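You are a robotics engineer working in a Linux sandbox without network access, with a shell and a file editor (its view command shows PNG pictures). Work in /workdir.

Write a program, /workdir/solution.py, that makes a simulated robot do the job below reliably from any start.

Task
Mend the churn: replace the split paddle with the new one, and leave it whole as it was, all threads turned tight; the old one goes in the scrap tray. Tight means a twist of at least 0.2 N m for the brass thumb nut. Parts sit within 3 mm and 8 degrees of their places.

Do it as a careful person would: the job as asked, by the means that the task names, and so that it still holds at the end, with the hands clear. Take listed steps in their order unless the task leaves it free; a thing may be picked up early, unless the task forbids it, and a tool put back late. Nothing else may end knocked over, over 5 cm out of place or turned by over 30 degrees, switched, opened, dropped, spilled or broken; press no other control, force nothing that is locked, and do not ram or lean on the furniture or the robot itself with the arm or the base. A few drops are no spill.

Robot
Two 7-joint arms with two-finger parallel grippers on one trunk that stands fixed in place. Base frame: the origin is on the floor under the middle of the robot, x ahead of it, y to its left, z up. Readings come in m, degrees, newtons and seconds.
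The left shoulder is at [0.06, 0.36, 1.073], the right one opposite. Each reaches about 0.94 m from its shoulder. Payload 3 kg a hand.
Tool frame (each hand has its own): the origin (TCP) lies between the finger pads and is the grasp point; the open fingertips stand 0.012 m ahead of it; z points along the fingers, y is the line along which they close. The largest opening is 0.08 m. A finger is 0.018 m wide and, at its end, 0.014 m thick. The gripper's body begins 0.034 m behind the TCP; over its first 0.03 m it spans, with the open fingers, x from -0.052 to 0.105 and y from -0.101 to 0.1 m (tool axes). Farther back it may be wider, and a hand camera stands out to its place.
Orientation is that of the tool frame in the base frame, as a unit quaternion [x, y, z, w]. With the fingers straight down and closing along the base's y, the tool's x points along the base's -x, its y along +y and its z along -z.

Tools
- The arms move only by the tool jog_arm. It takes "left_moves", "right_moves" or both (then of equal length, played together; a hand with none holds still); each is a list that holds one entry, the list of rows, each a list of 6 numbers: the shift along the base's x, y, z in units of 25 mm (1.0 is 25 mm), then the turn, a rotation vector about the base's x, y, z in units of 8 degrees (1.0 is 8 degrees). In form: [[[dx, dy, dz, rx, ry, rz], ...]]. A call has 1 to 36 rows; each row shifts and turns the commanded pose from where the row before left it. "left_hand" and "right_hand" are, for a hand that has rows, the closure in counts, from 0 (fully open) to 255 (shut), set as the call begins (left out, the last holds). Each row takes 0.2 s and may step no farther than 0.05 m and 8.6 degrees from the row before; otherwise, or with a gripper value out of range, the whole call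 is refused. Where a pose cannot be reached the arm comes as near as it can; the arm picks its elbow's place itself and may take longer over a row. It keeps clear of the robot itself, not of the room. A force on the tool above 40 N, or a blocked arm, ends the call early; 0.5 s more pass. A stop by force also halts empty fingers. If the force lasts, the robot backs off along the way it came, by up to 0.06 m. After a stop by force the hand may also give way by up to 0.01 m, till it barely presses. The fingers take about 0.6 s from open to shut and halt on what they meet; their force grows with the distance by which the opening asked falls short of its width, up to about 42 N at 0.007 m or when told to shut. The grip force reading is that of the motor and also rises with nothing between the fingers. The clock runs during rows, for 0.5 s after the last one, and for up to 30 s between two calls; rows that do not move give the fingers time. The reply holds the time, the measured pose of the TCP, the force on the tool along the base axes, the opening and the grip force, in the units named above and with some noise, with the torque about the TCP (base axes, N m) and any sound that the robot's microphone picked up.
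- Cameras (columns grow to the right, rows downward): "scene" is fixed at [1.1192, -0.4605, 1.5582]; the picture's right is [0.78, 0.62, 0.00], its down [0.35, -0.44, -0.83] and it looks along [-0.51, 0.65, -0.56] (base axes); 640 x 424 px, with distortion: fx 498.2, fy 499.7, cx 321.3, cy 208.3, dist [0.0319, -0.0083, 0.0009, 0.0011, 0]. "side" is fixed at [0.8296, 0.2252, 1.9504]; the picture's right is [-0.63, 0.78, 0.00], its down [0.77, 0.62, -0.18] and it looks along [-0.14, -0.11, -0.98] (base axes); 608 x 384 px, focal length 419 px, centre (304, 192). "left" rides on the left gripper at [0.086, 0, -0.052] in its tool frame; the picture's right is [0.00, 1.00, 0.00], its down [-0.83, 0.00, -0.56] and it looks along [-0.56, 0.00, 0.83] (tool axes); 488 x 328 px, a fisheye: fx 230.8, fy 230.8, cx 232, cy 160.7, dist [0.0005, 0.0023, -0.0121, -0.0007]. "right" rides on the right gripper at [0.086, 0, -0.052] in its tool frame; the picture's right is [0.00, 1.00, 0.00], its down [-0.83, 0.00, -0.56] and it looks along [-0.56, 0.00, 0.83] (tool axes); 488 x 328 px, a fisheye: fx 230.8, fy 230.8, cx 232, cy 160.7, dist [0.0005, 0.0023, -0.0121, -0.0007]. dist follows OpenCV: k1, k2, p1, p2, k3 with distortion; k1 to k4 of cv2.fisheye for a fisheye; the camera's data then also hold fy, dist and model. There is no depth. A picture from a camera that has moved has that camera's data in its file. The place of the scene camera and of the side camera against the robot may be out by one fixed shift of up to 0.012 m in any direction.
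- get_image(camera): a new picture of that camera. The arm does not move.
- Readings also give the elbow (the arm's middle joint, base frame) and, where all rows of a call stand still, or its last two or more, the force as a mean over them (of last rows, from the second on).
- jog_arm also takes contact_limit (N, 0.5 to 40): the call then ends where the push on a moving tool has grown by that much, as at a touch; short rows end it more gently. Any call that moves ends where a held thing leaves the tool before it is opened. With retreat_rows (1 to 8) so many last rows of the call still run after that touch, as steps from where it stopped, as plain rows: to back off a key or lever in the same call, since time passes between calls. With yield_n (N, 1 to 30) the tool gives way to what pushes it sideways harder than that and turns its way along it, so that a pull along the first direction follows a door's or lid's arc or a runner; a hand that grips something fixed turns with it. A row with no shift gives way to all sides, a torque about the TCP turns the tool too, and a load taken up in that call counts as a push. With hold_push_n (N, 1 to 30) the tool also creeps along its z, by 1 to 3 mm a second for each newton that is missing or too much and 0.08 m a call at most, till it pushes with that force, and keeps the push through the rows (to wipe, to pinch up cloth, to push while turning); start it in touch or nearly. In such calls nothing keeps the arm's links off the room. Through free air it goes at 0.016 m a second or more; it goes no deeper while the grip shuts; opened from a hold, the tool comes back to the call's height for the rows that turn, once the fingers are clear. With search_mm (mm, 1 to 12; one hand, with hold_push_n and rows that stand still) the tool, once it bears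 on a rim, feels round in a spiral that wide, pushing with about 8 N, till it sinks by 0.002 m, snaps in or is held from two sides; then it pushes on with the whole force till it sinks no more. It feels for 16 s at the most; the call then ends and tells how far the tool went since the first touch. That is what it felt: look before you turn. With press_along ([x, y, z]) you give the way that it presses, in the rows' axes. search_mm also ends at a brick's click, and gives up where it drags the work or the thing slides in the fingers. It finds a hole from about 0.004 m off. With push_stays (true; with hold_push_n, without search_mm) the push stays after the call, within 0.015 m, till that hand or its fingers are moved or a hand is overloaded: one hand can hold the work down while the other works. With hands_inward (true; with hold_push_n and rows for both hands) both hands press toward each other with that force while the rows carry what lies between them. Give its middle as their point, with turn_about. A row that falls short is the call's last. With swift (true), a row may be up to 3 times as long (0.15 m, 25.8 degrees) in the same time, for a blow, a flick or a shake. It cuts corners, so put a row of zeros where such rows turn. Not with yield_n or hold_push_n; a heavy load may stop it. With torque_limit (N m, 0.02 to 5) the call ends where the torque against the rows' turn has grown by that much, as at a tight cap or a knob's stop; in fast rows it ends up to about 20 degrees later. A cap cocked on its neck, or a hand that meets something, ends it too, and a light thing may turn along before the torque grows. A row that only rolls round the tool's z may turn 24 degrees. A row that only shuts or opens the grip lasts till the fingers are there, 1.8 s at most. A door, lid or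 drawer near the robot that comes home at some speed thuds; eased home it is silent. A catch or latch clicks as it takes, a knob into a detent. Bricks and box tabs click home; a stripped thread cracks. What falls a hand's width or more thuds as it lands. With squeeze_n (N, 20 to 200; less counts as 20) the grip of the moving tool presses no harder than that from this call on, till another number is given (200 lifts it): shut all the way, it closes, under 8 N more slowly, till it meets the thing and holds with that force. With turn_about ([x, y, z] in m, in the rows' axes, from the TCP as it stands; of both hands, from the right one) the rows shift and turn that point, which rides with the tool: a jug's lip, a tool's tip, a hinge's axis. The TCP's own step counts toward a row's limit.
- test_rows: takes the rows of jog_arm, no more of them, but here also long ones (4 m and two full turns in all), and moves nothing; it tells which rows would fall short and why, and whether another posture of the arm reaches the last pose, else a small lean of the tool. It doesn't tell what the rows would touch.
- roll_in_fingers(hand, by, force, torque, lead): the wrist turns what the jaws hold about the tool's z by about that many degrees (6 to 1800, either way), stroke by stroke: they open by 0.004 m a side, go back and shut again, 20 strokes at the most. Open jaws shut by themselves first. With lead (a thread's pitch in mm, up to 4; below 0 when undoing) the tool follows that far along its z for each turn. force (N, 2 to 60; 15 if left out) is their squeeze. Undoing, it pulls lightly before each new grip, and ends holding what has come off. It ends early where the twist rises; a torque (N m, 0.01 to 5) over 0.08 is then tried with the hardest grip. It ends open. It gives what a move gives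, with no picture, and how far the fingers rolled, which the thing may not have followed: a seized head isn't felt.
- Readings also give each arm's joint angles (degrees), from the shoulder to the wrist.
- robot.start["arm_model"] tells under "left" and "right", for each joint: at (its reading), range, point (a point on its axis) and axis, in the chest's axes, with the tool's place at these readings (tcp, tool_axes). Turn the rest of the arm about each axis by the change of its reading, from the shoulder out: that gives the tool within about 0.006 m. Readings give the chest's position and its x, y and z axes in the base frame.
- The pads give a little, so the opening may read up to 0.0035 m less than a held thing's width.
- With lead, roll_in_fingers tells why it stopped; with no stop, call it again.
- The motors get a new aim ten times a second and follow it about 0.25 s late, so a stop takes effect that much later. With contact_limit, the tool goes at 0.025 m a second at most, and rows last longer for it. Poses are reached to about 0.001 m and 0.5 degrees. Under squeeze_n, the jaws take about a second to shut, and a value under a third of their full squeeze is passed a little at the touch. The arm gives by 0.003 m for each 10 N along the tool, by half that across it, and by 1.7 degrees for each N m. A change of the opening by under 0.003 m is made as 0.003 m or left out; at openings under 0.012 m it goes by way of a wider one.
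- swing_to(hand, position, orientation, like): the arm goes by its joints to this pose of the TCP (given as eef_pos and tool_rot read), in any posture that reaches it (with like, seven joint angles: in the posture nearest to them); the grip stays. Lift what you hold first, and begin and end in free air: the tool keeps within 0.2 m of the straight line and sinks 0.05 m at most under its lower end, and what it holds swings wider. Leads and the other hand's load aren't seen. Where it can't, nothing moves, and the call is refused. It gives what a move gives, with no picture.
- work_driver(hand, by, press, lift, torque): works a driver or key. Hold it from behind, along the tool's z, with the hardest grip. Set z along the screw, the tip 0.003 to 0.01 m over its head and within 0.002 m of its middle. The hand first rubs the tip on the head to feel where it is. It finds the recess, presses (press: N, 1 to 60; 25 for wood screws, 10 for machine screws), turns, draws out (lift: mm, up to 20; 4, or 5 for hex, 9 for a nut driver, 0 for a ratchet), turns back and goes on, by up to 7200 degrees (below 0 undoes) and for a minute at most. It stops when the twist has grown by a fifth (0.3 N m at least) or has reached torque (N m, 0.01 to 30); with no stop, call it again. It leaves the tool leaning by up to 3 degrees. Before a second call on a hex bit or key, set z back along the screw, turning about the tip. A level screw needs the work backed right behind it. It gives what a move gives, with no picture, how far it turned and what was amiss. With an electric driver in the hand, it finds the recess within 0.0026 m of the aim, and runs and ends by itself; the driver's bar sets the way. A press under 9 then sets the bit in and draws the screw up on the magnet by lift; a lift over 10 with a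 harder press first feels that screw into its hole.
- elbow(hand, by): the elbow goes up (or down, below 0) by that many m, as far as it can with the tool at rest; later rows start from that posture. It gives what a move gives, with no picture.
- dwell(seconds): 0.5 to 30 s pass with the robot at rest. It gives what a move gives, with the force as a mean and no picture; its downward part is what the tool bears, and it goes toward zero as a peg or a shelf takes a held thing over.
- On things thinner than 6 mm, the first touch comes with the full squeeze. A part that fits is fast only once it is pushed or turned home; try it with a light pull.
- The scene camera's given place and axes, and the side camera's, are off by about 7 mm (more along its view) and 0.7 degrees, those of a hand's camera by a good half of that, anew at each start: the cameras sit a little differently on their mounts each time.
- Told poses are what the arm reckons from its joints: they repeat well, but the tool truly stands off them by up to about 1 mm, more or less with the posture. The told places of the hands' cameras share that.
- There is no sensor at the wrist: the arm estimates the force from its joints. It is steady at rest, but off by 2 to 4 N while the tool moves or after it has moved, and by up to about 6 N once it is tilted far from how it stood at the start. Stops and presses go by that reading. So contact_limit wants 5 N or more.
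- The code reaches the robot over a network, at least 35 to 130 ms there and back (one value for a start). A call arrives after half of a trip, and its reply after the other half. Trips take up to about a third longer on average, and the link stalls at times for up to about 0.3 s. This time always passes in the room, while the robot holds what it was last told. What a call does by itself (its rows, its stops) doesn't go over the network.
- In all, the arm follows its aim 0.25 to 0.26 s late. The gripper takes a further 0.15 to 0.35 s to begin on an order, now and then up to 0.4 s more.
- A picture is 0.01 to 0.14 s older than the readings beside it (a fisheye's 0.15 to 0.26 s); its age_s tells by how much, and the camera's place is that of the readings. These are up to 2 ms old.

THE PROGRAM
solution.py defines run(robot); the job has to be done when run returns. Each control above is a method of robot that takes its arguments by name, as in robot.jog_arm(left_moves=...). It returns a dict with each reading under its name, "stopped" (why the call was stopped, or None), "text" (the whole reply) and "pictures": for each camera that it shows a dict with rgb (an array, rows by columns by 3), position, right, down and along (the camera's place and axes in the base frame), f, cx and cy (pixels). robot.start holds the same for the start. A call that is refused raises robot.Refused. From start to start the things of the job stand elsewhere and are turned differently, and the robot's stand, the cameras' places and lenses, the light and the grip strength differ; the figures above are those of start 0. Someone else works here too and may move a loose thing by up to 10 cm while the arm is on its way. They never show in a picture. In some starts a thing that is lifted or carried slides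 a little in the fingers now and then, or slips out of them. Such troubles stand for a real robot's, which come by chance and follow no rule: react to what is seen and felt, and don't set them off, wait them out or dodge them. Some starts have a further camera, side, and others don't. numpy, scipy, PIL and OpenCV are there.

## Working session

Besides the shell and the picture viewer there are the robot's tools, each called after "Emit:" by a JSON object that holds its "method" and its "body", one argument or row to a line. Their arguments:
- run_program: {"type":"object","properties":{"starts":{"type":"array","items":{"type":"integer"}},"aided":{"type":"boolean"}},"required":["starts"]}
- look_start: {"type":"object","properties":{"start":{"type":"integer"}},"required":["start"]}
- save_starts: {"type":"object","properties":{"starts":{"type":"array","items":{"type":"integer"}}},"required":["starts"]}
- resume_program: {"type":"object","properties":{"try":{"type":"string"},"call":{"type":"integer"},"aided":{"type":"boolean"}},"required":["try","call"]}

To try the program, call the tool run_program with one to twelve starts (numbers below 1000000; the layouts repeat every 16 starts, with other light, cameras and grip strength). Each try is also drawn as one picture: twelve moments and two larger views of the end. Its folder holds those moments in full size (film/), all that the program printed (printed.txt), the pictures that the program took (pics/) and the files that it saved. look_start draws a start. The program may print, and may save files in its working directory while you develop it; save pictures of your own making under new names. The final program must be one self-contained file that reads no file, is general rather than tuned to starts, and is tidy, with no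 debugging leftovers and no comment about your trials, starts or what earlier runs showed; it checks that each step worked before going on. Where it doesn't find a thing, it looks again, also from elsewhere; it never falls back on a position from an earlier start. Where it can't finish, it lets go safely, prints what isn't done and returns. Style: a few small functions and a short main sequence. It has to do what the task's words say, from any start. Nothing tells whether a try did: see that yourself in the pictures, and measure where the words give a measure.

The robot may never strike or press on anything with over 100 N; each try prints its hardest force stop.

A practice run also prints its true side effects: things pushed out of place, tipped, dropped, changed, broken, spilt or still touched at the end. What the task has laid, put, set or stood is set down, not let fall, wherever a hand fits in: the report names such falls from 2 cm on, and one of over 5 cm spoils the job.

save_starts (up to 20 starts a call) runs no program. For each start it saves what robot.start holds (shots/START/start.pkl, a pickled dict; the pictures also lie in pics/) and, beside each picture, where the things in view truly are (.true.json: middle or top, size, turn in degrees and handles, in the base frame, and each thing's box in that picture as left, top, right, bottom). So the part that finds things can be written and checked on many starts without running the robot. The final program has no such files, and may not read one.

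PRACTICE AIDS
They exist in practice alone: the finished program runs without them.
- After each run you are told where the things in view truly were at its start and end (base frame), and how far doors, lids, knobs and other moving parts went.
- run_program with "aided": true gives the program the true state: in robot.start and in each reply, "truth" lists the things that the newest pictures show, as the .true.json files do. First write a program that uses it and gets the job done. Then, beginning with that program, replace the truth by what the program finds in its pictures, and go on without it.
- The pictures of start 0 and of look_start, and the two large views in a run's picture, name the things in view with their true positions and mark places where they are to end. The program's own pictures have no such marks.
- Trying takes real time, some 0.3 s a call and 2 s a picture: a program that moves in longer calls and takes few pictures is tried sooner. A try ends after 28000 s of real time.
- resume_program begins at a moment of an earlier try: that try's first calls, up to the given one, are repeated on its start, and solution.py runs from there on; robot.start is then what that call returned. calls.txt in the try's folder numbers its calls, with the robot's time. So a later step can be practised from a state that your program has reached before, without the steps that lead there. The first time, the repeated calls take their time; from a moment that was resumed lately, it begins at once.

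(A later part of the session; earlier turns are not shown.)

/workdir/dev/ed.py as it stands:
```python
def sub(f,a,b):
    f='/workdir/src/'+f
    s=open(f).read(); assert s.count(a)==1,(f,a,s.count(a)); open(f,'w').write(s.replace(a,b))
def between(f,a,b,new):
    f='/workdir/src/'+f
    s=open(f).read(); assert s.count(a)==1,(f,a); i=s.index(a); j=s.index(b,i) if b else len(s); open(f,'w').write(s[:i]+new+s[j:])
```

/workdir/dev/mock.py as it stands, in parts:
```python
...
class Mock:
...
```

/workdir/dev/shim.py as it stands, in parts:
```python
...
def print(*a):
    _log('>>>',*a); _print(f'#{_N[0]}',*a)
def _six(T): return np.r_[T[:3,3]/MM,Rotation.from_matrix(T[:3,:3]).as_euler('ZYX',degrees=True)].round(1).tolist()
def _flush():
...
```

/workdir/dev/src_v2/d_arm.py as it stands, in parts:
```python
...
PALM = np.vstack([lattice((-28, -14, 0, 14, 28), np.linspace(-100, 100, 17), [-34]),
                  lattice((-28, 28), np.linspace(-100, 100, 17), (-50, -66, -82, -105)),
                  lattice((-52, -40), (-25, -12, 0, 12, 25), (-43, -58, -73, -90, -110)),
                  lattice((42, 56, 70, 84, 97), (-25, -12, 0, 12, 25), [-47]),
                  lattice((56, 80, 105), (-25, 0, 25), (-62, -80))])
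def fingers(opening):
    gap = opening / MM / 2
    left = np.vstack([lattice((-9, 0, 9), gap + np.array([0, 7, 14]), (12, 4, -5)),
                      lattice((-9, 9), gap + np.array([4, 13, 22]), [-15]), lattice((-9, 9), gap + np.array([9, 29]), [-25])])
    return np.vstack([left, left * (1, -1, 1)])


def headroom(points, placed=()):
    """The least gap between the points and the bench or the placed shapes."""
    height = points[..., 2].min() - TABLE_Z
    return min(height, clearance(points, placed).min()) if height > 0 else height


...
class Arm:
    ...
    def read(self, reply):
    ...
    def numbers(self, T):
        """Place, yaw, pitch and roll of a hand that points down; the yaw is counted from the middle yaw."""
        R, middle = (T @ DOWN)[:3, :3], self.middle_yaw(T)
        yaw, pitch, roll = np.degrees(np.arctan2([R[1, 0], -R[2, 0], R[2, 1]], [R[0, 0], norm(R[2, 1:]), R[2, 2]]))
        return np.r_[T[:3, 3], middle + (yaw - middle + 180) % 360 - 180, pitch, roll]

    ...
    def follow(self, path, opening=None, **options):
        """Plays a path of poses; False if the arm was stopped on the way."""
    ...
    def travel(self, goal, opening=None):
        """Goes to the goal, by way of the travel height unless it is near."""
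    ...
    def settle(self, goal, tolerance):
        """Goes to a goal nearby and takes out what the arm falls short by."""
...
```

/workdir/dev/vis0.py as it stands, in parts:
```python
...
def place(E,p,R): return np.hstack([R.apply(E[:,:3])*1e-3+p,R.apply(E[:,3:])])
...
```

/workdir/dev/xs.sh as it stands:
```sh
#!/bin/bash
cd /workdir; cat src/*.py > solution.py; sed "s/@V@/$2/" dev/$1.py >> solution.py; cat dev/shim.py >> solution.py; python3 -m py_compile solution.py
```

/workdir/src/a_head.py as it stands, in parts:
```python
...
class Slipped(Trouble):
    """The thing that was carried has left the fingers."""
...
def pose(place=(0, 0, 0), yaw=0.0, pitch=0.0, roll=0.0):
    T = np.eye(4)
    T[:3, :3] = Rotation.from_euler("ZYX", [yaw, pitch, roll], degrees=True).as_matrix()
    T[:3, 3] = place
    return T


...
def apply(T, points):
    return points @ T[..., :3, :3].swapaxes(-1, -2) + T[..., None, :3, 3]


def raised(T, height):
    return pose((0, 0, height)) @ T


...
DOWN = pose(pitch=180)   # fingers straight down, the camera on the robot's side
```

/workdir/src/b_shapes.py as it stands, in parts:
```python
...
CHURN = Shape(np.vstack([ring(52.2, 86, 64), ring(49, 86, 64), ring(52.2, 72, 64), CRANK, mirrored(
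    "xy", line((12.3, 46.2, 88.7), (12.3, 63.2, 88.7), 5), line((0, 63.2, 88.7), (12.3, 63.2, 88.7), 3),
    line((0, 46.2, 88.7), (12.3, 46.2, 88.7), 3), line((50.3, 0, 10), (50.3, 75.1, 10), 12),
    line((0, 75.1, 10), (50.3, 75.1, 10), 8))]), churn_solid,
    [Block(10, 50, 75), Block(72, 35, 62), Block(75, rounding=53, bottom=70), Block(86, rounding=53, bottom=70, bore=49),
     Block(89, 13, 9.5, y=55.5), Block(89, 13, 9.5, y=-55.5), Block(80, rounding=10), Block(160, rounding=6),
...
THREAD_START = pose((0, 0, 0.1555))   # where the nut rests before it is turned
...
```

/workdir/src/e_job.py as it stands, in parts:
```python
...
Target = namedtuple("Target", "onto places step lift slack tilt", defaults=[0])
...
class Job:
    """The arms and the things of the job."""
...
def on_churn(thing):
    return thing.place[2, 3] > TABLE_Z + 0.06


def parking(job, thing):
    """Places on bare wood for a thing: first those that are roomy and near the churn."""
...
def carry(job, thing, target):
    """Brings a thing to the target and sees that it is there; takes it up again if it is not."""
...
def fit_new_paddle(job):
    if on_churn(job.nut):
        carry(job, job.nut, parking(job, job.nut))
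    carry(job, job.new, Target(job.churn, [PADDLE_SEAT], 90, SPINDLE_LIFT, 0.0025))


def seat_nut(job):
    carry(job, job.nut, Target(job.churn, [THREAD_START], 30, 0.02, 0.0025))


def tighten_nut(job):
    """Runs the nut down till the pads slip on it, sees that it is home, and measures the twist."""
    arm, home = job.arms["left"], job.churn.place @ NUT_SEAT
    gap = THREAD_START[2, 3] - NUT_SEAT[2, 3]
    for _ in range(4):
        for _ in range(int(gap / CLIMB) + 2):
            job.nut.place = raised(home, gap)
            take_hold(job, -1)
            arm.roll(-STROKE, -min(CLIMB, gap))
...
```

Emit:
{"method": "run_program", "body": {
  "starts": [2,6,7,9,10,13,15,16],
  "aided": true
}}

```text
start 2: the program ran to its end; ended at 256 s after 131 calls; force stops 0; side effects: none; picture: runs/027_start2/film.png
truly, at the start (base frame, m): new paddle middle [0.733, -0.116, 0.882], turned -20.0 degrees; brass thumb nut middle [0.68, 0.05, 1.017], turned -90.0 degrees; split paddle middle [0.68, 0.05, 0.986], turned -90.0 degrees; scrap tray top [0.814, 0.224, 0.864], turned -108.0 degrees
truly, at the end (base frame, m): new paddle middle [0.733, -0.116, 0.882], turned -20.0 degrees; brass thumb nut middle [0.66, 0.078, 0.941], turned 63.0 degrees; split paddle middle [0.68, 0.05, 0.986], turned -86.0 degrees; scrap tray top [0.814, 0.224, 0.864], turned -108.0 degrees
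truly, parts that move: ripening tomato tray slides from 0 (shut) to 270 (open) mm: 0 at the start, 0 to 0 on the way, 0 at the end; keeper tray slides from 0 (shut) to 270 (open) mm: 0.1 at the start, 0.1 to 0.1 on the way, 0.1 at the end; pippin tray slides from 0 (shut) to 270 (open) mm: 0 at the start, 0 to 0 on the way, 0 at the end; pearmain tray slides from 0 (shut) to 270 (open) mm: 0 at the start, 0 to 0 on the way, 0 at the end
#62 DROP thumb nut from [ -4.  34. 176.] -> (array([-14., 248.,   8.]), 180)
#62 dropped; looking for it
solution.py:1407: UserWarning: Gimbal lock detected. Setting third angle to zero since it is not possible to uniquely determine all angles.
  try: return g(*a)
#110   recovered in 118 s
#120 DROP thumb nut from [ -9.  69. 175.] -> (array([-20.,  28.,  80.]), 0)
#120 dropped; looking for it
#124 Stopped: neither hand gets at the thumb nut. Not done: nut drops
robot time 255.9

start 6: the program ran to its end; ended at 223 s after 116 calls; force stops 0; side effects: dasher nut on the floor; dasher nut was dropped, not set down; picture: runs/027_start6/film.png
truly, at the start (base frame, m): new paddle middle [0.747, -0.127, 0.882], turned -144.0 degrees; brass thumb nut middle [0.68, 0.15, 1.017], turned -90.0 degrees; split paddle middle [0.68, 0.15, 0.986], turned -90.0 degrees; scrap tray top [0.753, 0.389, 0.864], turned -99.0 degrees
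truly, at the end (base frame, m): new paddle middle [0.747, -0.127, 0.882], turned -144.0 degrees; brass thumb nut middle [0.269, -0.232, 0.014], turned -102.0 degrees; split paddle middle [0.68, 0.15, 0.986], turned -93.0 degrees; scrap tray top [0.753, 0.389, 0.864], turned -99.0 degrees
truly, parts that move: ripening tomato tray slides from 0 (shut) to 270 (open) mm: 0 at the start, 0 to 0 on the way, 0 at the end; keeper tray slides from 0 (shut) to 270 (open) mm: 0.1 at the start, 0.1 to 0.1 on the way, 0.1 at the end; winter lemon tray slides from 0 (shut) to 270 (open) mm: 0 at the start, 0 to 0 on the way, 0 at the end; early quince tray slides from 0 (shut) to 270 (open) mm: 0 at the start, 0 to 0 on the way, 0 at the end
#55 DROP thumb nut from [ -1. -69. 175.] -> (array([  -1., -144.,    9.]), 0)
#55 dropped; looking for it
#71   recovered in 32 s
#80 DROP thumb nut from [ -1. -34. 175.] -> (array([-279.,  248., -846.]), 90)
#80 dropped; looking for it
#109 Stopped: the thumb nut is nowhere to be seen. Not done: nut drops
robot time 222.8

start 7: the program ran to its end; ended at 358 s after 207 calls; force stops 0; side effects: dasher nut on the floor; picture: runs/027_start7/film.png
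truly, at the start (base frame, m): new paddle middle [0.762, -0.095, 0.882], turned 129.0 degrees; brass thumb nut middle [0.68, 0.1, 1.017], turned -90.0 degrees; split paddle middle [0.68, 0.1, 0.986], turned -90.0 degrees; scrap tray top [0.788, 0.341, 0.864], turned -51.0 degrees
truly, at the end (base frame, m): new paddle middle [0.762, -0.095, 0.882], turned 129.0 degrees; brass thumb nut middle [0.126, -0.841, 0.014], turned 92.0 degrees; split paddle middle [0.68, 0.1, 0.986], turned -90.0 degrees; scrap tray top [0.788, 0.341, 0.864], turned -51.0 degrees
truly, parts that move: keeper tray slides from 0 (shut) to 270 (open) mm: 0.1 at the start, 0.1 to 0.1 on the way, 0.1 at the end; ripening tomato tray slides from 0 (shut) to 270 (open) mm: 0 at the start, 0 to 0 on the way, 0 at the end; pippin tray slides from 0 (shut) to 270 (open) mm: 0 at the start, 0 to 0 on the way, 0 at the end; pearmain tray slides from 0 (shut) to 270 (open) mm: 0 at the start, 0 to 0 on the way, 0 at the end
#61 DROP thumb nut from [-23. 149.  74.] -> (array([-23., 150.,   9.]), 0)
#61 dropped; looking for it
#77   recovered in 45 s
#86 DROP thumb nut from [-23. 150.  81.] -> (array([-21., 150.,   9.]), 0)
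#86 dropped; looking for it
#102   recovered in 42 s
#169 DROP thumb nut from [ -0.   0. 226.] -> (array([-599.,  116., -846.]), 90)
#169 dropped; looking for it
#198 Stopped: the thumb nut is nowhere to be seen. Not done: nut drops
robot time 358.3

start 9: the program ran to its end; ended at 441 s after 234 calls; force stops 0; side effects: dasher nut was dropped, not set down; picture: runs/027_start9/film.png
truly, at the start (base frame, m): new paddle middle [0.851, -0.03, 0.882], turned -10.0 degrees; brass thumb nut middle [0.68, 0.05, 1.017], turned -90.0 degrees; split paddle middle [0.68, 0.05, 0.986], turned -90.0 degrees; scrap tray top [0.746, 0.23, 0.864], turned -96.0 degrees; scrap tray middle [0.746, 0.23, 0.871], turned -96.0 degrees
truly, at the end (base frame, m): new paddle middle [0.851, -0.03, 0.882], turned -10.0 degrees; brass thumb nut middle [0.66, -0.122, 0.869], turned 99.0 degrees; split paddle middle [0.68, 0.05, 0.986], turned -89.0 degrees; scrap tray top [0.746, 0.23, 0.864], turned -96.0 degrees
truly, parts that move: ripening tomato tray slides from 0 (shut) to 270 (open) mm: 0 at the start, 0 to 0 on the way, 0 at the end; keeper tray slides from 0 (shut) to 270 (open) mm: 0.1 at the start, 0.1 to 0.1 on the way, 0.1 at the end; winter lemon tray slides from 0 (shut) to 270 (open) mm: 0 at the start, 0 to 0 on the way, 0 at the end; early quince tray slides from 0 (shut) to 270 (open) mm: 0 at the start, 0 to 0 on the way, 0 at the end; pippin tray slides from 0 (shut) to 270 (open) mm: 0 at the start, 0 to 0 on the way, 0 at the end
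#56 DROP thumb nut from [ -20. -172.   75.] -> (array([ -19., -172.,    8.]), 0)
#56 dropped; looking for it
#73   recovered in 34 s
#82 DROP thumb nut from [ -16. -139.  173.] -> (array([-10., -98.,   8.]), 0)
#82 dropped; looking for it
#100   recovered in 50 s
#109 DROP thumb nut from [ -20. -173.   75.] -> (array([ -20., -172.,    8.]), 0)
#109 dropped; looking for it
#131   recovered in 70 s
#141 DROP thumb nut from [  0.  -1. 175.] -> (array([ -56., -118.,   12.]), 46)
#141 dropped; looking for it
#193   recovered in 132 s
#205 DROP thumb nut from [ -14. -138.  173.] -> (array([ -14., -184.,    8.]), 0)
#205 dropped; looking for it
#221   recovered in 51 s
#221 The churn is mended.
robot time 441.1

start 10: the program ran to its end; ended at 429 s after 229 calls; force stops 0; side effects: dasher nut was dropped, not set down; picture: runs/027_start10/film.png
truly, at the start (base frame, m): new paddle middle [0.711, -0.148, 0.882], turned -116.0 degrees; brass thumb nut middle [0.68, 0.1, 1.017], turned -90.0 degrees; split paddle middle [0.68, 0.1, 0.986], turned -90.0 degrees; scrap tray top [0.822, 0.3, 0.864], turned -72.0 degrees
truly, at the end (base frame, m): new paddle middle [0.711, -0.148, 0.882], turned -116.0 degrees; brass thumb nut middle [0.682, 0.249, 0.869], turned 73.0 degrees; split paddle middle [0.68, 0.1, 0.986], turned -90.0 degrees; scrap tray top [0.822, 0.3, 0.864], turned -72.0 degrees
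truly, parts that move: ripening tomato tray slides from 0 (shut) to 270 (open) mm: 0 at the start, 0 to 0 on the way, 0 at the end; keeper tray slides from 0 (shut) to 270 (open) mm: 0.1 at the start, 0.1 to 0.1 on the way, 0.1 at the end; pippin tray slides from 0 (shut) to 270 (open) mm: 0 at the start, 0 to 0 on the way, 0 at the end; pearmain tray slides from 0 (shut) to 270 (open) mm: 0 at the start, 0 to 0 on the way, 0 at the end
#59 DROP thumb nut from [ -0.  46. 175.] -> None
#59 dropped; looking for it
solution.py:1407: UserWarning: Gimbal lock detected. Setting third angle to zero since it is not possible to uniquely determine all angles.
  try: return g(*a)
#105   recovered in 113 s
#114 DROP thumb nut from [  2. 150. 143.] -> (array([  2., 138.,   9.]), 0)
#114 dropped; looking for it
#132   recovered in 44 s
#141 DROP thumb nut from [  1.  50. 209.] -> (array([  3., 355.,   9.]), 0)
#141 dropped; looking for it
#164   recovered in 70 s
#174 DROP thumb nut from [  2. 148. 174.] -> (array([  1., 152.,   9.]), 0)
#174 dropped; looking for it
#190   recovered in 47 s
#200 DROP thumb nut from [  1. 118. 174.] -> (array([  1., 148.,   9.]), 0)
#200 dropped; looking for it
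#216   recovered in 44 s
#216 The churn is mended.
robot time 428.7

start 13: the program ran to its end; ended at 574 s after 274 calls; force stops 0; side effects: dasher nut was dropped, not set down; picture: runs/027_start13/film.png
truly, at the start (base frame, m): new paddle middle [0.755, -0.086, 0.882], turned 110.0 degrees; brass thumb nut middle [0.68, 0.05, 1.017], turned -90.0 degrees; split paddle middle [0.68, 0.05, 0.986], turned -90.0 degrees; scrap tray top [0.7, 0.244, 0.864], turned -74.0 degrees
truly, at the end (base frame, m): new paddle middle [0.755, -0.086, 0.882], turned 110.0 degrees; brass thumb nut middle [0.665, -0.041, 0.869], turned 74.0 degrees; split paddle middle [0.68, 0.05, 0.986], turned -90.0 degrees; scrap tray top [0.7, 0.244, 0.864], turned -74.0 degrees
truly, parts that move: ripening tomato tray slides from 0 (shut) to 270 (open) mm: 0 at the start, 0 to 0 on the way, 0 at the end; keeper tray slides from 0 (shut) to 270 (open) mm: 0.1 at the start, 0.1 to 0.1 on the way, 0.1 at the end; winter lemon tray slides from 0 (shut) to 270 (open) mm: 0 at the start, 0 to 0 on the way, 0 at the end; early quince tray slides from 0 (shut) to 270 (open) mm: 0 at the start, 0 to 0 on the way, 0 at the end
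#55 DROP thumb nut from [ -4. -31. 176.] -> (array([ -24., -254.,    8.]), 180)
#55 dropped; looking for it
solution.py:1407: UserWarning: Gimbal lock detected. Setting third angle to zero since it is not possible to uniquely determine all angles.
  try: return g(*a)
#130   recovered in 194 s
#139 DROP thumb nut from [-12. -93. 174.] -> None
#139 dropped; looking for it
#176   recovered in 106 s
#188 DROP thumb nut from [ -16. -124.  191.] -> (array([ -24., -183.,    8.]), 0)
#188 dropped; looking for it
#205   recovered in 52 s
#215 DROP thumb nut from [ -17. -124.  174.] -> (array([ -48., -260.,   13.]), 90)
#215 dropped; looking for it
#246   recovered in 84 s
#256 DROP thumb nut from [ -5. -30. 176.] -> (array([-15., -91.,   8.]), 0)
#256 dropped; looking for it
#261 For now neither hand gets at the thumb nut.
#261   recovered in 31 s
#261 The churn is mended.
robot time 573.5

start 15: the program ran to its end; ended at 310 s after 173 calls; force stops 0; side effects: dasher nut on the floor; dasher nut was dropped, not set down; picture: runs/027_start15/film.png
truly, at the start (base frame, m): new paddle middle [0.735, -0.247, 0.882], turned -126.0 degrees; brass thumb nut middle [0.68, 0.05, 1.017], turned -90.0 degrees; split paddle middle [0.68, 0.05, 0.986], turned -90.0 degrees; scrap tray top [0.689, 0.312, 0.864], turned -91.0 degrees; scrap tray middle [0.689, 0.312, 0.871], turned -91.0 degrees
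truly, at the end (base frame, m): new paddle middle [0.735, -0.247, 0.882], turned -126.0 degrees; brass thumb nut middle [0.804, 0.515, 0.014], turned 112.0 degrees; split paddle middle [0.68, 0.05, 0.986], turned -90.0 degrees; scrap tray top [0.689, 0.314, 0.864], turned -92.0 degrees
truly, parts that move: keeper tray slides from 0 (shut) to 270 (open) mm: 0.1 at the start, 0.1 to 0.1 on the way, 0.1 at the end; ripening tomato tray slides from 0 (shut) to 270 (open) mm: 0 at the start, 0 to 0 on the way, 0 at the end; pippin tray slides from 0 (shut) to 270 (open) mm: 0 at the start, 0 to 0 on the way, 0 at the end; pearmain tray slides from 0 (shut) to 270 (open) mm: 0 at the start, 0 to 0 on the way, 0 at the end; winter lemon tray slides from 0 (shut) to 270 (open) mm: 0 at the start, 0 to 0 on the way, 0 at the end
#57 DROP thumb nut from [-17. 104. 175.] -> (array([-20., 119.,   8.]), 0)
#57 dropped; looking for it
#73   recovered in 35 s
#82 DROP thumb nut from [-22. 131.  79.] -> (array([-23., 129.,   8.]), 0)
#82 dropped; looking for it
#99   recovered in 46 s
#108 DROP thumb nut from [-23. 131. 175.] -> (array([-23., 131.,   8.]), 0)
#108 dropped; looking for it
#123   recovered in 47 s
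#133 DROP thumb nut from [ -0.   0. 176.] -> (array([ 124.,  465., -847.]), 90)
#133 dropped; looking for it
#162 Stopped: the thumb nut is nowhere to be seen. Not done: nut drops
robot time 310.2

start 16: the program ran to its end; ended at 323 s after 172 calls; force stops 0; side effects: dasher nut was dropped, not set down; picture: runs/027_start16/film.png
truly, at the start (base frame, m): new paddle middle [0.77, -0.102, 0.882], turned -137.0 degrees; brass thumb nut middle [0.73, 0.05, 1.017], turned -90.0 degrees; split paddle middle [0.73, 0.05, 0.986], turned -90.0 degrees; scrap tray top [0.826, 0.339, 0.864], turned -118.0 degrees; scrap tray middle [0.826, 0.339, 0.871], turned -118.0 degrees
truly, at the end (base frame, m): new paddle middle [0.77, -0.102, 0.882], turned -137.0 degrees; brass thumb nut middle [0.642, 0.772, 0.757], turned -87.0 degrees; split paddle middle [0.73, 0.05, 0.986], turned -90.0 degrees; scrap tray top [0.826, 0.339, 0.864], turned -118.0 degrees
truly, parts that move: ripening tomato tray slides from 0 (shut) to 270 (open) mm: 0 at the start, 0 to 0 on the way, 0 at the end; keeper tray slides from 0 (shut) to 270 (open) mm: 0.1 at the start, 0.1 to 0.1 on the way, 0.1 at the end; pippin tray slides from 0 (shut) to 270 (open) mm: 0 at the start, 0 to 0 on the way, 0 at the end; pearmain tray slides from 0 (shut) to 270 (open) mm: 0 at the start, 0 to 0 on the way, 0 at the end
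#55 DROP thumb nut from [-14. 101. 176.] -> (array([ -5., 176.,  14.]), 90)
#55 dropped; looking for it
solution.py:1407: UserWarning: Gimbal lock detected. Setting third angle to zero since it is not possible to uniquely determine all angles.
  try: return g(*a)
#99   recovered in 99 s
#108 DROP thumb nut from [-22. 170.  80.] -> (array([-21., 170.,   9.]), 0)
#108 dropped; looking for it
#125   recovered in 44 s
#134 DROP thumb nut from [  1.   0. 225.] -> (array([ -88.,  722., -103.]), 90)
#134 dropped; looking for it
#163 Stopped: the thumb nut is nowhere to be seen. Not done: nut drops
robot time 323.1
```

```bash
cd /workdir; cat > /tmp/e.py <<'E'
exec(open('/workdir/dev/ed.py').read())
sub('e_job.py','''def seat_nut(job):
    carry(job, job.nut, Target(job.churn, [THREAD_START], 30, 0.02, 0.0025))
''','''def seat_nut(job):
    """Sets the nut on its stud. If it falls onto the lid, the paddle has to come off once more to free it."""
    stud = Target(job.churn, [THREAD_START], 30, 0.02, 0.0025)
    try:
        carry(job, job.nut, stud)
    except OutOfReach:
        if not on_churn(job.nut):
            raise
        carry(job, job.new, parking(job, job.new))
        fit_new_paddle(job)
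        carry(job, job.nut, stud)
''')
E
python3 /tmp/e.py; cat > dev/x4.py <<'E'

# ---- experiment: let the nut fall onto the lid, at the first (a) or the second (b) carry
_put=put; _ONCE=[1]
def put(job,target):
    arm=job.arm; rng=np.random.default_rng(int(job.churn.place[0,3]*1e9)%100000); first=rng.random()<.5
    if _ONCE[0] and arm.load is job.nut and (target.onto is None)==first:
        _ONCE[0]=0; a=np.radians(rng.choice([45,135,225,315])); r=rng.uniform(.031,.035)
        T=job.churn.place@pose((r*np.cos(a),r*np.sin(a),.15)); T=T@pose(yaw=arm.numbers(arm.aim)[3])@arm.held.pose
        arm.travel(raised(T,.025)); arm.settle(T,.001); arm.load=None; arm.follow([arm.aim]*4,.034)
        print('DROP',first,(job.nut.place[:3,3]*0+T[:3,3]-job.churn.place[:3,3]).round(3)); raise Slipped('dropped')
    return _put(job,target)
E
dev/xs.sh x4 a; sed -i "s/^def _six(T): return/import warnings; warnings.simplefilter('ignore',UserWarning)\ndef _six(T): return/" dev/shim.py; dev/xs.sh x4 a
```

```text
(no output)
```

Emit:
{"method": "run_program", "body": {
  "starts": [48,49,50,51,52,56],
  "aided": true
}}

```text
start 48: the program ran to its end; ended at 165 s after 85 calls; force stops 0; side effects: none; picture: runs/028_start48/film.png
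truly, at the start (base frame, m): new paddle middle [0.77, -0.102, 0.882], turned -137.0 degrees; brass thumb nut middle [0.73, 0.05, 1.017], turned -90.0 degrees; split paddle middle [0.73, 0.05, 0.986], turned -90.0 degrees; scrap tray top [0.826, 0.339, 0.864], turned -118.0 degrees; scrap tray middle [0.826, 0.339, 0.871], turned -118.0 degrees
truly, at the end (base frame, m): new paddle middle [0.77, -0.102, 0.882], turned -137.0 degrees; brass thumb nut middle [0.707, 0.068, 0.941], turned 110.0 degrees; split paddle middle [0.827, 0.336, 0.886], turned -88.0 degrees; scrap tray top [0.826, 0.339, 0.864], turned -118.0 degrees
truly, parts that move: keeper tray slides from 0 (shut) to 270 (open) mm: 0.1 at the start, 0.1 to 0.1 on the way, 0.1 at the end; ripening tomato tray slides from 0 (shut) to 270 (open) mm: 0 at the start, 0 to 0 on the way, 0 at the end; pippin tray slides from 0 (shut) to 270 (open) mm: 0 at the start, 0 to 0 on the way, 0 at the end; pearmain tray slides from 0 (shut) to 270 (open) mm: 0 at the start, 0 to 0 on the way, 0 at the end
#60 DROP True [-0.022  0.022  0.166]
#60 dropped; looking for it
#66 For now neither hand gets at the thumb nut.
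#82 Stopped: neither hand gets at the thumb nut. Not done: fit new paddle, seat nut, tighten nut
robot time 165.1

start 49: the program ran to its end; ended at 295 s after 154 calls; force stops 0; side effects: none; picture: runs/028_start49/film.png
truly, at the start (base frame, m): new paddle middle [0.755, 0.025, 0.882], turned -69.0 degrees; brass thumb nut middle [0.73, 0.15, 1.017], turned -90.0 degrees; split paddle middle [0.73, 0.15, 0.986], turned -90.0 degrees; scrap tray top [0.784, 0.35, 0.864], turned -79.0 degrees
truly, at the end (base frame, m): new paddle middle [0.711, -0.081, 0.882], turned -90.0 degrees; brass thumb nut middle [0.757, 0.128, 0.941], turned 110.0 degrees; split paddle middle [0.786, 0.349, 0.886], turned -79.0 degrees; scrap tray top [0.784, 0.35, 0.864], turned -79.0 degrees
truly, parts that move: ripening tomato tray slides from 0 (shut) to 270 (open) mm: 0 at the start, 0 to 0 on the way, 0 at the end; keeper tray slides from 0 (shut) to 270 (open) mm: 0.1 at the start, 0.1 to 0.1 on the way, 0.1 at the end; winter lemon tray slides from 0 (shut) to 270 (open) mm: 0 at the start, 0 to 0 on the way, 0 at the end; early quince tray slides from 0 (shut) to 270 (open) mm: 0 at the start, 0 to 0 on the way, 0 at the end; pippin tray slides from 0 (shut) to 270 (open) mm: 0 at the start, 0 to 0 on the way, 0 at the end; pearmain tray slides from 0 (shut) to 270 (open) mm: 0 at the start, 0 to 0 on the way, 0 at the end
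#107 DROP False [ 0.023 -0.023  0.166]
#107 dropped; looking for it
#151 Stopped: neither hand gets at the thumb nut. Not done: seat nut, tighten nut
robot time 294.8

start 50: the program ran to its end; ended at 209 s after 119 calls; force stops 0; side effects: none; picture: runs/028_start50/film.png
truly, at the start (base frame, m): new paddle middle [0.733, -0.116, 0.882], turned -20.0 degrees; brass thumb nut middle [0.68, 0.05, 1.017], turned -90.0 degrees; split paddle middle [0.68, 0.05, 0.986], turned -90.0 degrees; scrap tray top [0.814, 0.224, 0.864], turned -108.0 degrees
truly, at the end (base frame, m): new paddle middle [0.68, 0.05, 0.986], turned -1.0 degrees; brass thumb nut middle [0.704, 0.074, 0.941], turned -7.0 degrees; split paddle middle [0.815, 0.227, 0.886], turned -77.0 degrees; scrap tray top [0.814, 0.224, 0.864], turned -108.0 degrees
truly, parts that move: ripening tomato tray slides from 0 (shut) to 270 (open) mm: 0 at the start, 0 to 0 on the way, 0 at the end; keeper tray slides from 0 (shut) to 270 (open) mm: 0.1 at the start, 0.1 to 0.1 on the way, 0.1 at the end; pippin tray slides from 0 (shut) to 270 (open) mm: 0 at the start, 0 to 0 on the way, 0 at the end; pearmain tray slides from 0 (shut) to 270 (open) mm: 0 at the start, 0 to 0 on the way, 0 at the end; produce scale pan slides from -1 (shut) to 14 (open) mm: 0 at the start, 0 to 0 on the way, 0 at the end; winter lemon tray slides from 0 (shut) to 270 (open) mm: 0 at the start, 0 to 0 on the way, 0 at the end; early quince tray slides from 0 (shut) to 270 (open) mm: 0 at the start, 0 to 0 on the way, 0 at the end
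#113 DROP False [0.024 0.024 0.166]
#113 dropped; looking for it
#116 Stopped: the left hand does not open. Not done: seat nut, tighten nut
robot time 208.7

start 51: the program ran to its end; ended at 300 s after 148 calls; force stops 2, the hardest at 57 N; side effects: none; picture: runs/028_start51/film.png
truly, at the start (base frame, m): new paddle middle [0.813, 0.051, 0.882], turned 109.0 degrees; brass thumb nut middle [0.68, 0.15, 1.017], turned -90.0 degrees; split paddle middle [0.68, 0.15, 0.986], turned -90.0 degrees; scrap tray top [0.761, 0.354, 0.864], turned -58.0 degrees
truly, at the end (base frame, m): new paddle middle [0.678, -0.043, 0.882], turned -180.0 degrees; brass thumb nut middle [0.656, 0.171, 0.941], turned -25.0 degrees; split paddle middle [0.763, 0.355, 0.886], turned -88.0 degrees; scrap tray top [0.761, 0.354, 0.864], turned -58.0 degrees
truly, parts that move: ripening tomato tray slides from 0 (shut) to 270 (open) mm: 0 at the start, 0 to 0 on the way, 0 at the end; keeper tray slides from 0 (shut) to 270 (open) mm: 0.1 at the start, 0.1 to 0.1 on the way, 0.1 at the end; winter lemon tray slides from 0 (shut) to 270 (open) mm: 0 at the start, 0 to 0 on the way, 0 at the end; early quince tray slides from 0 (shut) to 270 (open) mm: 0 at the start, 0 to 0 on the way, 0 at the end; pippin tray slides from 0 (shut) to 270 (open) mm: 0 at the start, 0 to 0 on the way, 0 at the end; pearmain tray slides from 0 (shut) to 270 (open) mm: 0 at the start, 0 to 0 on the way, 0 at the end; produce scale pan slides from -1 (shut) to 14 (open) mm: 0 at the start, 0 to 0 on the way, 0 at the end
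#110 DROP False [-0.023  0.023  0.166]
#110 dropped; looking for it
#127 the new paddle slipped out of the fingers; looking for it
#145 Stopped: neither hand gets at the thumb nut. Not done: seat nut, tighten nut
robot time 300.4

start 52: the program ran to its end; ended at 169 s after 86 calls; force stops 0; side effects: none; picture: runs/028_start52/film.png
truly, at the start (base frame, m): new paddle middle [0.802, -0.18, 0.882], turned 114.0 degrees; brass thumb nut middle [0.68, 0.05, 1.017], turned -90.0 degrees; split paddle middle [0.68, 0.05, 0.986], turned -90.0 degrees; scrap tray top [0.697, 0.249, 0.864], turned -93.0 degrees; scrap tray middle [0.697, 0.249, 0.871], turned -93.0 degrees
truly, at the end (base frame, m): new paddle middle [0.802, -0.18, 0.882], turned 114.0 degrees; brass thumb nut middle [0.705, 0.027, 0.941], turned 105.0 degrees; split paddle middle [0.699, 0.251, 0.886], turned -93.0 degrees; scrap tray top [0.697, 0.249, 0.864], turned -93.0 degrees
truly, parts that move: ripening tomato tray slides from 0 (shut) to 270 (open) mm: 0 at the start, 0 to 0 on the way, 0 at the end; keeper tray slides from 0 (shut) to 270 (open) mm: 0.1 at the start, 0.1 to 0.1 on the way, 0.1 at the end; pippin tray slides from 0 (shut) to 270 (open) mm: 0 at the start, 0 to 0 on the way, 0 at the end; pearmain tray slides from 0 (shut) to 270 (open) mm: 0 at the start, 0 to 0 on the way, 0 at the end
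#59 DROP True [ 0.024 -0.024  0.166]
#59 dropped; looking for it
#65 For now neither hand gets at the thumb nut.
#83 Stopped: neither hand gets at the thumb nut. Not done: fit new paddle, seat nut, tighten nut
robot time 168.7

start 56: the program ran to its end; ended at 178 s after 93 calls; force stops 0; side effects: none; picture: runs/028_start56/film.png
truly, at the start (base frame, m): new paddle middle [0.775, 0.135, 0.882], turned -154.0 degrees; brass thumb nut middle [0.63, 0.2, 1.017], turned -90.0 degrees; split paddle middle [0.63, 0.2, 0.986], turned -90.0 degrees; scrap tray top [0.65, 0.384, 0.864], turned -80.0 degrees
truly, at the end (base frame, m): new paddle middle [0.775, 0.135, 0.882], turned -154.0 degrees; brass thumb nut middle [0.653, 0.223, 0.941], turned 91.0 degrees; split paddle middle [0.651, 0.384, 0.886], turned -80.0 degrees; scrap tray top [0.65, 0.384, 0.864], turned -80.0 degrees
truly, parts that move: ripening tomato tray slides from 0 (shut) to 270 (open) mm: 0 at the start, 0 to 0 on the way, 0 at the end; keeper tray slides from 0 (shut) to 270 (open) mm: 0.1 at the start, 0.1 to 0.1 on the way, 0.1 at the end; pippin tray slides from 0 (shut) to 270 (open) mm: 0 at the start, 0 to 0 on the way, 0 at the end; pearmain tray slides from 0 (shut) to 270 (open) mm: 0 at the start, 0 to 0 on the way, 0 at the end
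#61 DROP True [0.023 0.023 0.166]
#61 dropped; looking for it
#73 For now neither hand gets at the thumb nut.
#90 Stopped: neither hand gets at the thumb nut. Not done: fit new paddle, seat nut, tighten nut
robot time 177.7
```

```bash
cd /workdir; grep -A8 "^#113" runs/028_start50/log.txt | cut -c1-230 | head -14; echo; awk '/^#122 /{f=1} /^#131 /{f=0} f' runs/028_start51/log.txt | cut -c1-260; cat dev/p4.py | head -40
```

```text
#113 t198.3 L jog_ n4 d[0.0,0.0,0.0,0.0,0.0,0.0] {'left_hand': 147} -> [705.4,75.0,1026.2,-29.9,0.1,0.2] F[2.0,3.6,0.8] T[0.05,-0.06,-0.13] w0.0331 g0.0 q7 -5.3 
>>> DROP False [0.024 0.024 0.166]
>>> dropped; looking for it
#114 t199.7 L jog_ n1 d[0.0,0.0,0.0,0.0,0.0,0.0] {'left_hand': 0} -> [715.0,93.8,1027.3,-29.1,-0.2,1.4] F[20.2,29.5,1.8] T[0.27,-0.35,-0.21] w0.0754 g0.2 q7 -5.6 
#115 t200.5 L jog_ n1 d[0.0,0.0,0.0,0.0,0.0,0.0] {'left_hand': 0} -> [715.3,93.7,1027.1,-29.4,-0.2,1.2] F[20.1,29.8,0.7] T[0.25,-0.35,-0.24] w0.0754 g0.1 q7 -5.9 
#116 t201.3 L jog_ n1 d[0.0,0.0,0.0,0.0,0.0,0.0] {'left_hand': 0} -> [715.3,93.7,1027.1,-29.4,-0.2,1.2] F[20.1,29.8,0.7] T[0.26,-0.35,-0.25] w0.0754 g0.1 q7 -5.9 
>>> Stopped: the left hand does not open. Not done: seat nut, tighten nut
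#117 t202.2 L jog_ n1 d[0.0,0.0,0.0,0.0,0.0,0.0] {'left_hand': 83} -> [709.9,83.2,1026.9,-29.7,-0.0,0.8] F[8.9,14.4,0.0] T[0.08,-0.4,0.01] w0.0519 g0.0 q7 -5.4 
#118 t204.0 L jog_ n2 d[0.0,0.0,20.0,-0.0,-0.0,-0.0] {} -> [704.4,72.8,1047.0,-29.9,0.1,0.2] F[0.1,-0.1,-0.7] T[0.13,-0.14,-0.03] w0.0542 g0.1 q7 -5.1 

#122 t230.7 L jog_ n1 d[-0.5,-0.7,1.0,-0.1,0.1,-0.2] {} -> [680.3,150.1,1048.6,43.5,0.1,-0.1] F[0.9,-0.1,-1.1] T[0.04,0.12,-0.02] w0.0541 g0.1 q7 64.3 
      | stops so far: 2, the hardest at 57 N
#123 t233.3 L jog_ n10 d[0.0,0.0,-49.0,0.0,-0.0,-0.0] {'contact_limit': 8} -> [680.4,149.8,999.8,43.5,0.1,-0.1] F[0.8,0.4,-1.0] T[-0.1,0.1,0.03] w0.0541 g0.0 q7 64.7 
      | stops so far: 2, the hardest at 57 N
#124 t235.0 L jog_ n1 d[0.0,0.0,0.0,0.0,0.0,0.0] {'left_hand': 255} -> [680.4,149.8,1000.0,43.5,0.1,-0.1] F[0.8,0.4,-0.9] T[-0.12,0.09,0.03] w0.0368 g37.3 q7 64.7 
      | stops so far: 2, the hardest at 57 N
#125 t236.3 L jog_ n1 d[0.0,0.0,0.0,0.0,0.0,0.0] {'left_hand': 143} -> [680.4,149.8,1000.0,43.5,0.1,-0.1] F[0.9,0.4,-1.0] T[-0.11,0.1,0.03] w0.0368 g18.6 q7 64.7 
      | stops so far: 2, the hardest at 57 N
#126 t238.8 L jog_ n15 d[0.0,0.0,70.0,0.0,-0.0,-0.0] {'contact_limit': 15} -> [680.3,150.0,1046.5,43.5,0.1,-0.2] F[0.8,-0.2,-0.1] T[-0.03,0.14,-0.25] w0.0341 g0.0 q7 64.3 STOP stopped in row 10 (left hand): the held thing left the tool; the commanded pose is n
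      | stops so far: 2, the hardest at 57 N
#127 t239.9 R dwel n0 d[0.0,0.0,0.0,0.0,0.0,0.0] {'seconds': 0.5} -> [419.6,-419.4,1249.2,0.0,0.0,0.0] F[-1.0,0.2,-1.0] T[0.01,-0.05,0.06] w0.08 g0.0 q7 0.6 
      | stops so far: 2, the hardest at 57 N
>>> the new paddle slipped out of the fingers; looking for it
#128 t241.4 L jog_ n1 d[0.0,0.0,0.0,0.0,0.0,0.0] {'left_hand': 0} -> [680.4,150.0,1046.4,43.5,0.0,-0.1] F[1.1,-0.3,0.0] T[-0.02,0.16,-0.24] w0.0798 g0.1 q7 64.3 
      | stops so far: 2, the hardest at 57 N
#129 t241.4 L get_ n0 d[0.0,0.0,0.0,0.0,0.0,0.0] {'camera': 'left'} -> [680.4,150.0,1046.4,43.5,0.0,-0.1] F[1.1,-0.3,0.0] T[-0.02,0.16,-0.24] w0.0798 g0.1 q7 64.3 
      truth {'new paddle': ([0.68, 0.15, 0.986], 180.0, 0), 'thumb nut': ([0.656, 0.171, 0.941], -25.0, 0), 'split paddle': ([0.763, 0.355, 0.886], -88.0, 0), 'scrap tray': ([0.761, 0.354, 0.871], -58.0, 0)}
      find new paddle: ([680.1, 149.8, 964.5, -0.4, 0.0, 0.0], 'mid', [680.1, 149.8, 986.5], 'tilt 0') support 0.70 cpu 8.9
      plan left w 0.0368 open 0.054 hand [680.1, 149.8, 999.5, 44.6, 0.0, 0.0] cpu 0.0
#130 t251.9 L jog_ n2 d[-0.2,-0.2,3.0,0.2,0.1,1.1] {'left_hand': 83} -> [680.1,150.1,1049.4,44.6,0.0,-0.1] F[1.6,-0.4,-1.2] T[0.03,0.2,-0.18] w0.0539 g0.1 q7 65.2 
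      | stops so far: 2, the hardest at 57 N
import sys
exec(open('dev/mock.py').read().split('_plan=plan')[0])
rng=np.random.default_rng(int(sys.argv[3]) if len(sys.argv)>3 else 0)
what=sys.argv[1]; res=[]
for it in range(int(sys.argv[2])):
    R=Mock(it%16); job=Job(R); place_churn(job,R.P['churn']); job.tray.place=R.P['scrap tray']; job.new.place=R.P['new paddle']
    job.wood=[p[::5,::5] for p in bare_wood(None,job.nut.area+(.02,-.02),None)]
    th=job.nut if what=='nut' else job.old if what=='old' else job.new
    if what!='nut': job.old.place=job.tray.place@pose((0,0,.004)); job.nut.place=parking(job,job.nut).places[0]
    while 1:
        t=rng.choice([0,59,90,180],p=[.3,.1,.3,.3]) if what=='nut' else rng.choice([0,90])
        S=standing(th.shape,pose(yaw=rng.uniform(0,360) if what=='nut' else rng.uniform(90,270),pitch=t)@pose(yaw=0 if what=='nut' else 45))
        rel=np.r_[rng.normal(0,.1,2),0]
        if not(-.09<rel[0]<.29): continue
        p=R.P['churn'][:3,3]+rel; lv=ground(p[None],job.around(th))[0]
        T=pose(p+(0,0,lv+1e-4))@S
        if clearance(apply(T,th.shape.edges[:,:3]*MM),job.around(th)).min()>0 and (lv<.005 or abs(lv-.075)<.001 and what=='nut'): break
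    th.place=T; chain=[]; t0=time.time()
    target=parking(job,th) if what=='nut' else Target(job.churn,[PADDLE_SEAT],90,SPINDLE_LIFT,.0025)
    if what=='old': target=Target(job.tray,[pose((x,y,.005)) for x,y in [(0,0),(0,.015),(0,-.015),(.02,0),(-.02,0)]],30,HOVER,.007,None)
    try:
        for k in range(4):
            r=plan(job,th,target,[])
            if r is None: raise Trouble('no grip')
            arm,grip,op=r; job.arm=arm; arm.aim=th.place@grip.pose; a=180-tilt(arm.aim)
            for j,aim in enumerate([target,*stopovers(job,th)]):
                g=goal_for(job,arm,th,grip,aim,MARGINS)
                if g is not None: break
            chain.append(f'{arm.side[0]} w{grip.width*1e3:.0f} o{op*1e3:.0f} {a:.0f}>{180-tilt(g@grip.pose):.0f} t{aim.tilt}')
            if j==0: break
            if aim.tilt is None: th.place=g; continue
            rest={0:0,10:0,20:0,90:90,100:90,180:180}[aim.tilt]
            hd=np.degrees(np.arctan2(g[1,2],g[0,2]))
            th.place=pose((*apply(g,middle(th.shape))[0,:2],.86))@standing(th.shape,pose(yaw=hd,pitch=rest)@pose(yaw=0 if what=='nut' else 45))
        ok=j==0
    except Trouble as e: ok=False; chain.append(str(e))
    res.append(ok); print('OK  ' if ok else 'FAIL','cx',R.P['churn'][0,3],'tilt',t,'rel',(rel[:2]*1e3).round(),'lv',round(lv*1e3),chain,'%.1fs'%(time.time()-t0))
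print(np.mean(res))
```

```bash
cd /workdir; awk '/^#109 /{f=1} /^#122 /{f=0} f' runs/028_start51/log.txt | grep -v "stops so far" | cut -c1-250; cat > dev/p7.py <<'E'
import sys
exec(open('dev/mock.py').read().split('_plan=plan')[0])
R=Mock(2); job=Job(R); ch=R.P['churn']; arm=job.arms['left']
for r,a in[(.033,135),(.033,180),(.026,135),(.034,90),(.034,225)]:
    N=ch@pose(yaw=a)@pose((r,0,.072)); best=[]
    for lean,flip,off,h,op,dy in product(range(0,71,10),(0,180),(0,.003,.006),(.016,.02,.024),(.033,),(-30,0,30)):
        H=N@pose(yaw=dy)@pose((-off,0,h),pitch=lean)@pose(yaw=flip)@DOWN
        P=[(CHURN,ch)]
        best.append((round(headroom(apply(H,fingers(op)),P)*1e3,1),round(headroom(apply(H,PALM),P)*1e3,1),lean,flip,off,h,dy))
    print(r,a,sorted(best,key=lambda b:-min(3*b[0],b[1])+b[5]*500)[:4])
E
python3 dev/p7.py | sed 's/np.float64//g'
```

```text
#109 t196.5 L jog_ n1 d[-0.0,-1.1,-0.1,-0.2,0.1,0.2] {} -> [656.8,173.3,1027.0,-119.7,-0.2,-0.1] F[-2.2,1.5,-0.5] T[-0.03,0.05,-0.03] w0.0275 g18.8 q7 -98.1 
#110 t198.1 L jog_ n4 d[0.0,0.0,0.0,0.0,0.0,0.0] {'left_hand': 147} -> [655.2,174.6,1027.4,-119.9,-0.3,-0.3] F[-9.1,5.2,1.9] T[-0.04,0.13,-0.23] w0.0322 g0.1 q7 -98.3 
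>>> DROP False [-0.023  0.023  0.166]
>>> dropped; looking for it
#111 t200.0 L jog_ n1 d[0.0,0.0,0.0,0.0,0.0,0.0] {'left_hand': 0} -> [641.8,183.1,1029.7,-121.0,-0.2,-1.0] F[-1.1,3.9,2.2] T[0.08,0.27,0.18] w0.0642 g0.0 q7 -100.2 STOP stopped in row 1 (left hand): the force on the tool passed its limit at 57 N (the
#112 t201.3 L jog_ n1 d[0.0,0.0,0.0,0.0,0.0,0.0] {'left_hand': 0} -> [639.3,184.5,1027.0,-120.9,-0.5,-1.9] F[-3.6,0.7,1.2] T[-0.03,-0.01,-0.01] w0.0698 g0.0 q7 -100.3 STOP stopped in row 1 (left hand): the force on the tool passed its limit at 47 N (
#113 t202.5 L jog_ n1 d[0.0,0.0,0.0,0.0,0.0,0.0] {'left_hand': 0} -> [636.3,186.9,1027.0,-120.9,-0.4,-2.2] F[-11.9,3.7,2.0] T[0.23,-0.08,-0.16] w0.0782 g0.1 q7 -100.5 
#114 t202.5 L get_ n0 d[0.0,0.0,0.0,0.0,0.0,0.0] {'camera': 'left'} -> [636.3,186.9,1027.0,-120.9,-0.4,-2.2] F[-11.9,3.7,2.0] T[0.23,-0.08,-0.16] w0.0782 g0.1 q7 -100.5 
      truth {'new paddle': ([0.68, 0.15, 0.986], 179.0, 0), 'thumb nut': ([0.656, 0.171, 0.941], -25.0, 0), 'split paddle': ([0.763, 0.355, 0.886], -88.0, 0), 'scrap tray': ([0.761, 0.354, 0.871], -58.0, 0)}
      find thumb nut: None support 0.00 cpu 3.1
#115 t210.7 L jog_ n21 d[-119.3,-34.5,193.0,1.1,-1.1,120.9] {'left_hand': 0} -> [519.9,151.3,1218.5,0.5,-0.2,-0.2] F[0.6,0.2,-1.1] T[-0.11,0.09,-0.02] w0.08 g0.0 q7 21.1 
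#116 t210.7 L get_ n0 d[0.0,0.0,0.0,0.0,0.0,0.0] {'camera': 'left'} -> [519.9,151.3,1218.5,0.5,-0.2,-0.2] F[0.6,0.2,-1.1] T[-0.11,0.09,-0.02] w0.08 g0.0 q7 21.1 
      truth {'new paddle': ([0.68, 0.15, 0.986], 179.0, 0), 'thumb nut': ([0.656, 0.171, 0.941], -25.0, 0), 'split paddle': ([0.763, 0.355, 0.886], -88.0, 0), 'scrap tray': ([0.761, 0.354, 0.864], -58.0, None)}
      find thumb nut: ([664.3, 178.2, 943.4, -146.2, 59.0, 0.0], 'mid', [657.9, 173.9, 948.0], 'tilt 59') support 0.72 cpu 2.5
      plan NONE cpu 2.4
#117 t218.7 L jog_ n12 d[144.3,28.2,-140.0,0.0,-0.0,-61.7] {'left_hand': 0} -> [664.1,179.6,1078.1,-61.5,-0.2,-0.1] F[0.2,0.0,0.1] T[0.01,0.13,-0.01] w0.08 g0.2 q7 -41.3 
#118 t218.7 L get_ n0 d[0.0,0.0,0.0,0.0,0.0,0.0] {'camera': 'left'} -> [664.1,179.6,1078.1,-61.5,-0.2,-0.1] F[0.2,0.0,0.1] T[0.01,0.13,-0.01] w0.08 g0.2 q7 -41.3 
      truth {'new paddle': ([0.68, 0.15, 0.986], 179.0, 0), 'thumb nut': ([0.656, 0.171, 0.941], -25.0, 0), 'split paddle': ([0.763, 0.355, 0.886], -88.0, 0), 'scrap tray': ([0.761, 0.354, 0.871], -58.0, 0)}
      find thumb nut: ([655.8, 172.4, 932.4, -70.6, 6.6, 0.1], 'mid', [656.1, 171.4, 941.3], 'tilt 7') support 0.69 cpu 2.7
      plan NONE cpu 2.2
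      plan left w 0.0368 open 0.054 hand [680.1, 149.8, 999.0, 44.8, 0.0, 0.0] cpu 0.1
#119 t228.6 L jog_ n19 d[15.8,-28.4,-31.0,-0.0,0.0,106.5] {'left_hand': 83} -> [681.0,150.6,1047.0,45.0,-0.2,-0.1] F[0.7,-1.2,-0.6] T[0.13,0.04,-0.01] w0.0541 g0.2 q7 65.9 
#120 t228.6 L get_ n0 d[0.0,0.0,0.0,0.0,0.0,0.0] {'camera': 'left'} -> [681.0,150.6,1047.0,45.0,-0.2,-0.1] F[0.7,-1.2,-0.6] T[0.13,0.04,-0.01] w0.0541 g0.2 q7 65.9 
      truth {'new paddle': ([0.68, 0.15, 0.986], 179.0, 0), 'thumb nut': ([0.656, 0.171, 0.941], -25.0, 0), 'split paddle': ([0.763, 0.355, 0.886], -88.0, 0), 'scrap tray': ([0.761, 0.354, 0.871], -58.0, 0)}
      find new paddle: ([680.1, 149.5, 964.6, 88.6, 0.0, 0.0], 'mid', [680.1, 149.5, 986.6], 'tilt 0') support 0.79 cpu 0.2
#121 t229.7 L jog_ n1 d[-0.0,-0.3,0.6,0.0,-0.0,-1.2] {} -> [680.8,150.5,1048.1,43.9,-0.2,-0.1] F[0.7,-0.7,-1.3] T[0.11,0.03,-0.05] w0.0541 g0.2 q7 64.8 
0.033 135 [((3.3), (17.5), 50, 0, 0.006, 0.024, 0), ((3.3), (17.5), 50, 180, 0.006, 0.024, 0), ((2.3), (11.5), 40, 0, 0.006, 0.024, 0), ((2.3), (9.1), 40, 180, 0.006, 0.024, 0)]
0.033 180 [((6.4), (20.8), 50, 0, 0.006, 0.024, 0), ((6.4), (20.8), 50, 180, 0.006, 0.024, 0), ((5.1), (17.7), 60, 0, 0.006, 0.024, 0), ((5.1), (17.7), 60, 180, 0.006, 0.024, 0)]
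0.026 135 [((4.8), (11.6), 50, 0, 0.006, 0.024, 0), ((4.8), (11.6), 50, 180, 0.006, 0.024, 0), ((3.6), (14.0), 50, 0, 0.003, 0.024, 0), ((3.6), (14.0), 50, 180, 0.003, 0.024, 0)]
0.034 90 [((4.7), (12.3), 40, 0, 0.006, 0.024, 0), ((3.6), (12.5), 50, 0, 0.003, 0.024, 0), ((3.6), (12.5), 50, 180, 0.003, 0.024, 0), ((5.7), (10.2), 50, 0, 0.006, 0.024, 0)]
0.034 225 [((2.7), (18.5), 50, 0, 0.006, 0.024, 0), ((2.7), (18.5), 50, 180, 0.006, 0.024, 0), ((1.7), (17.1), 60, 0, 0.003, 0.024, 0), ((1.7), (15.1), 60, 0, 0.006, 0.024, 0)]
```

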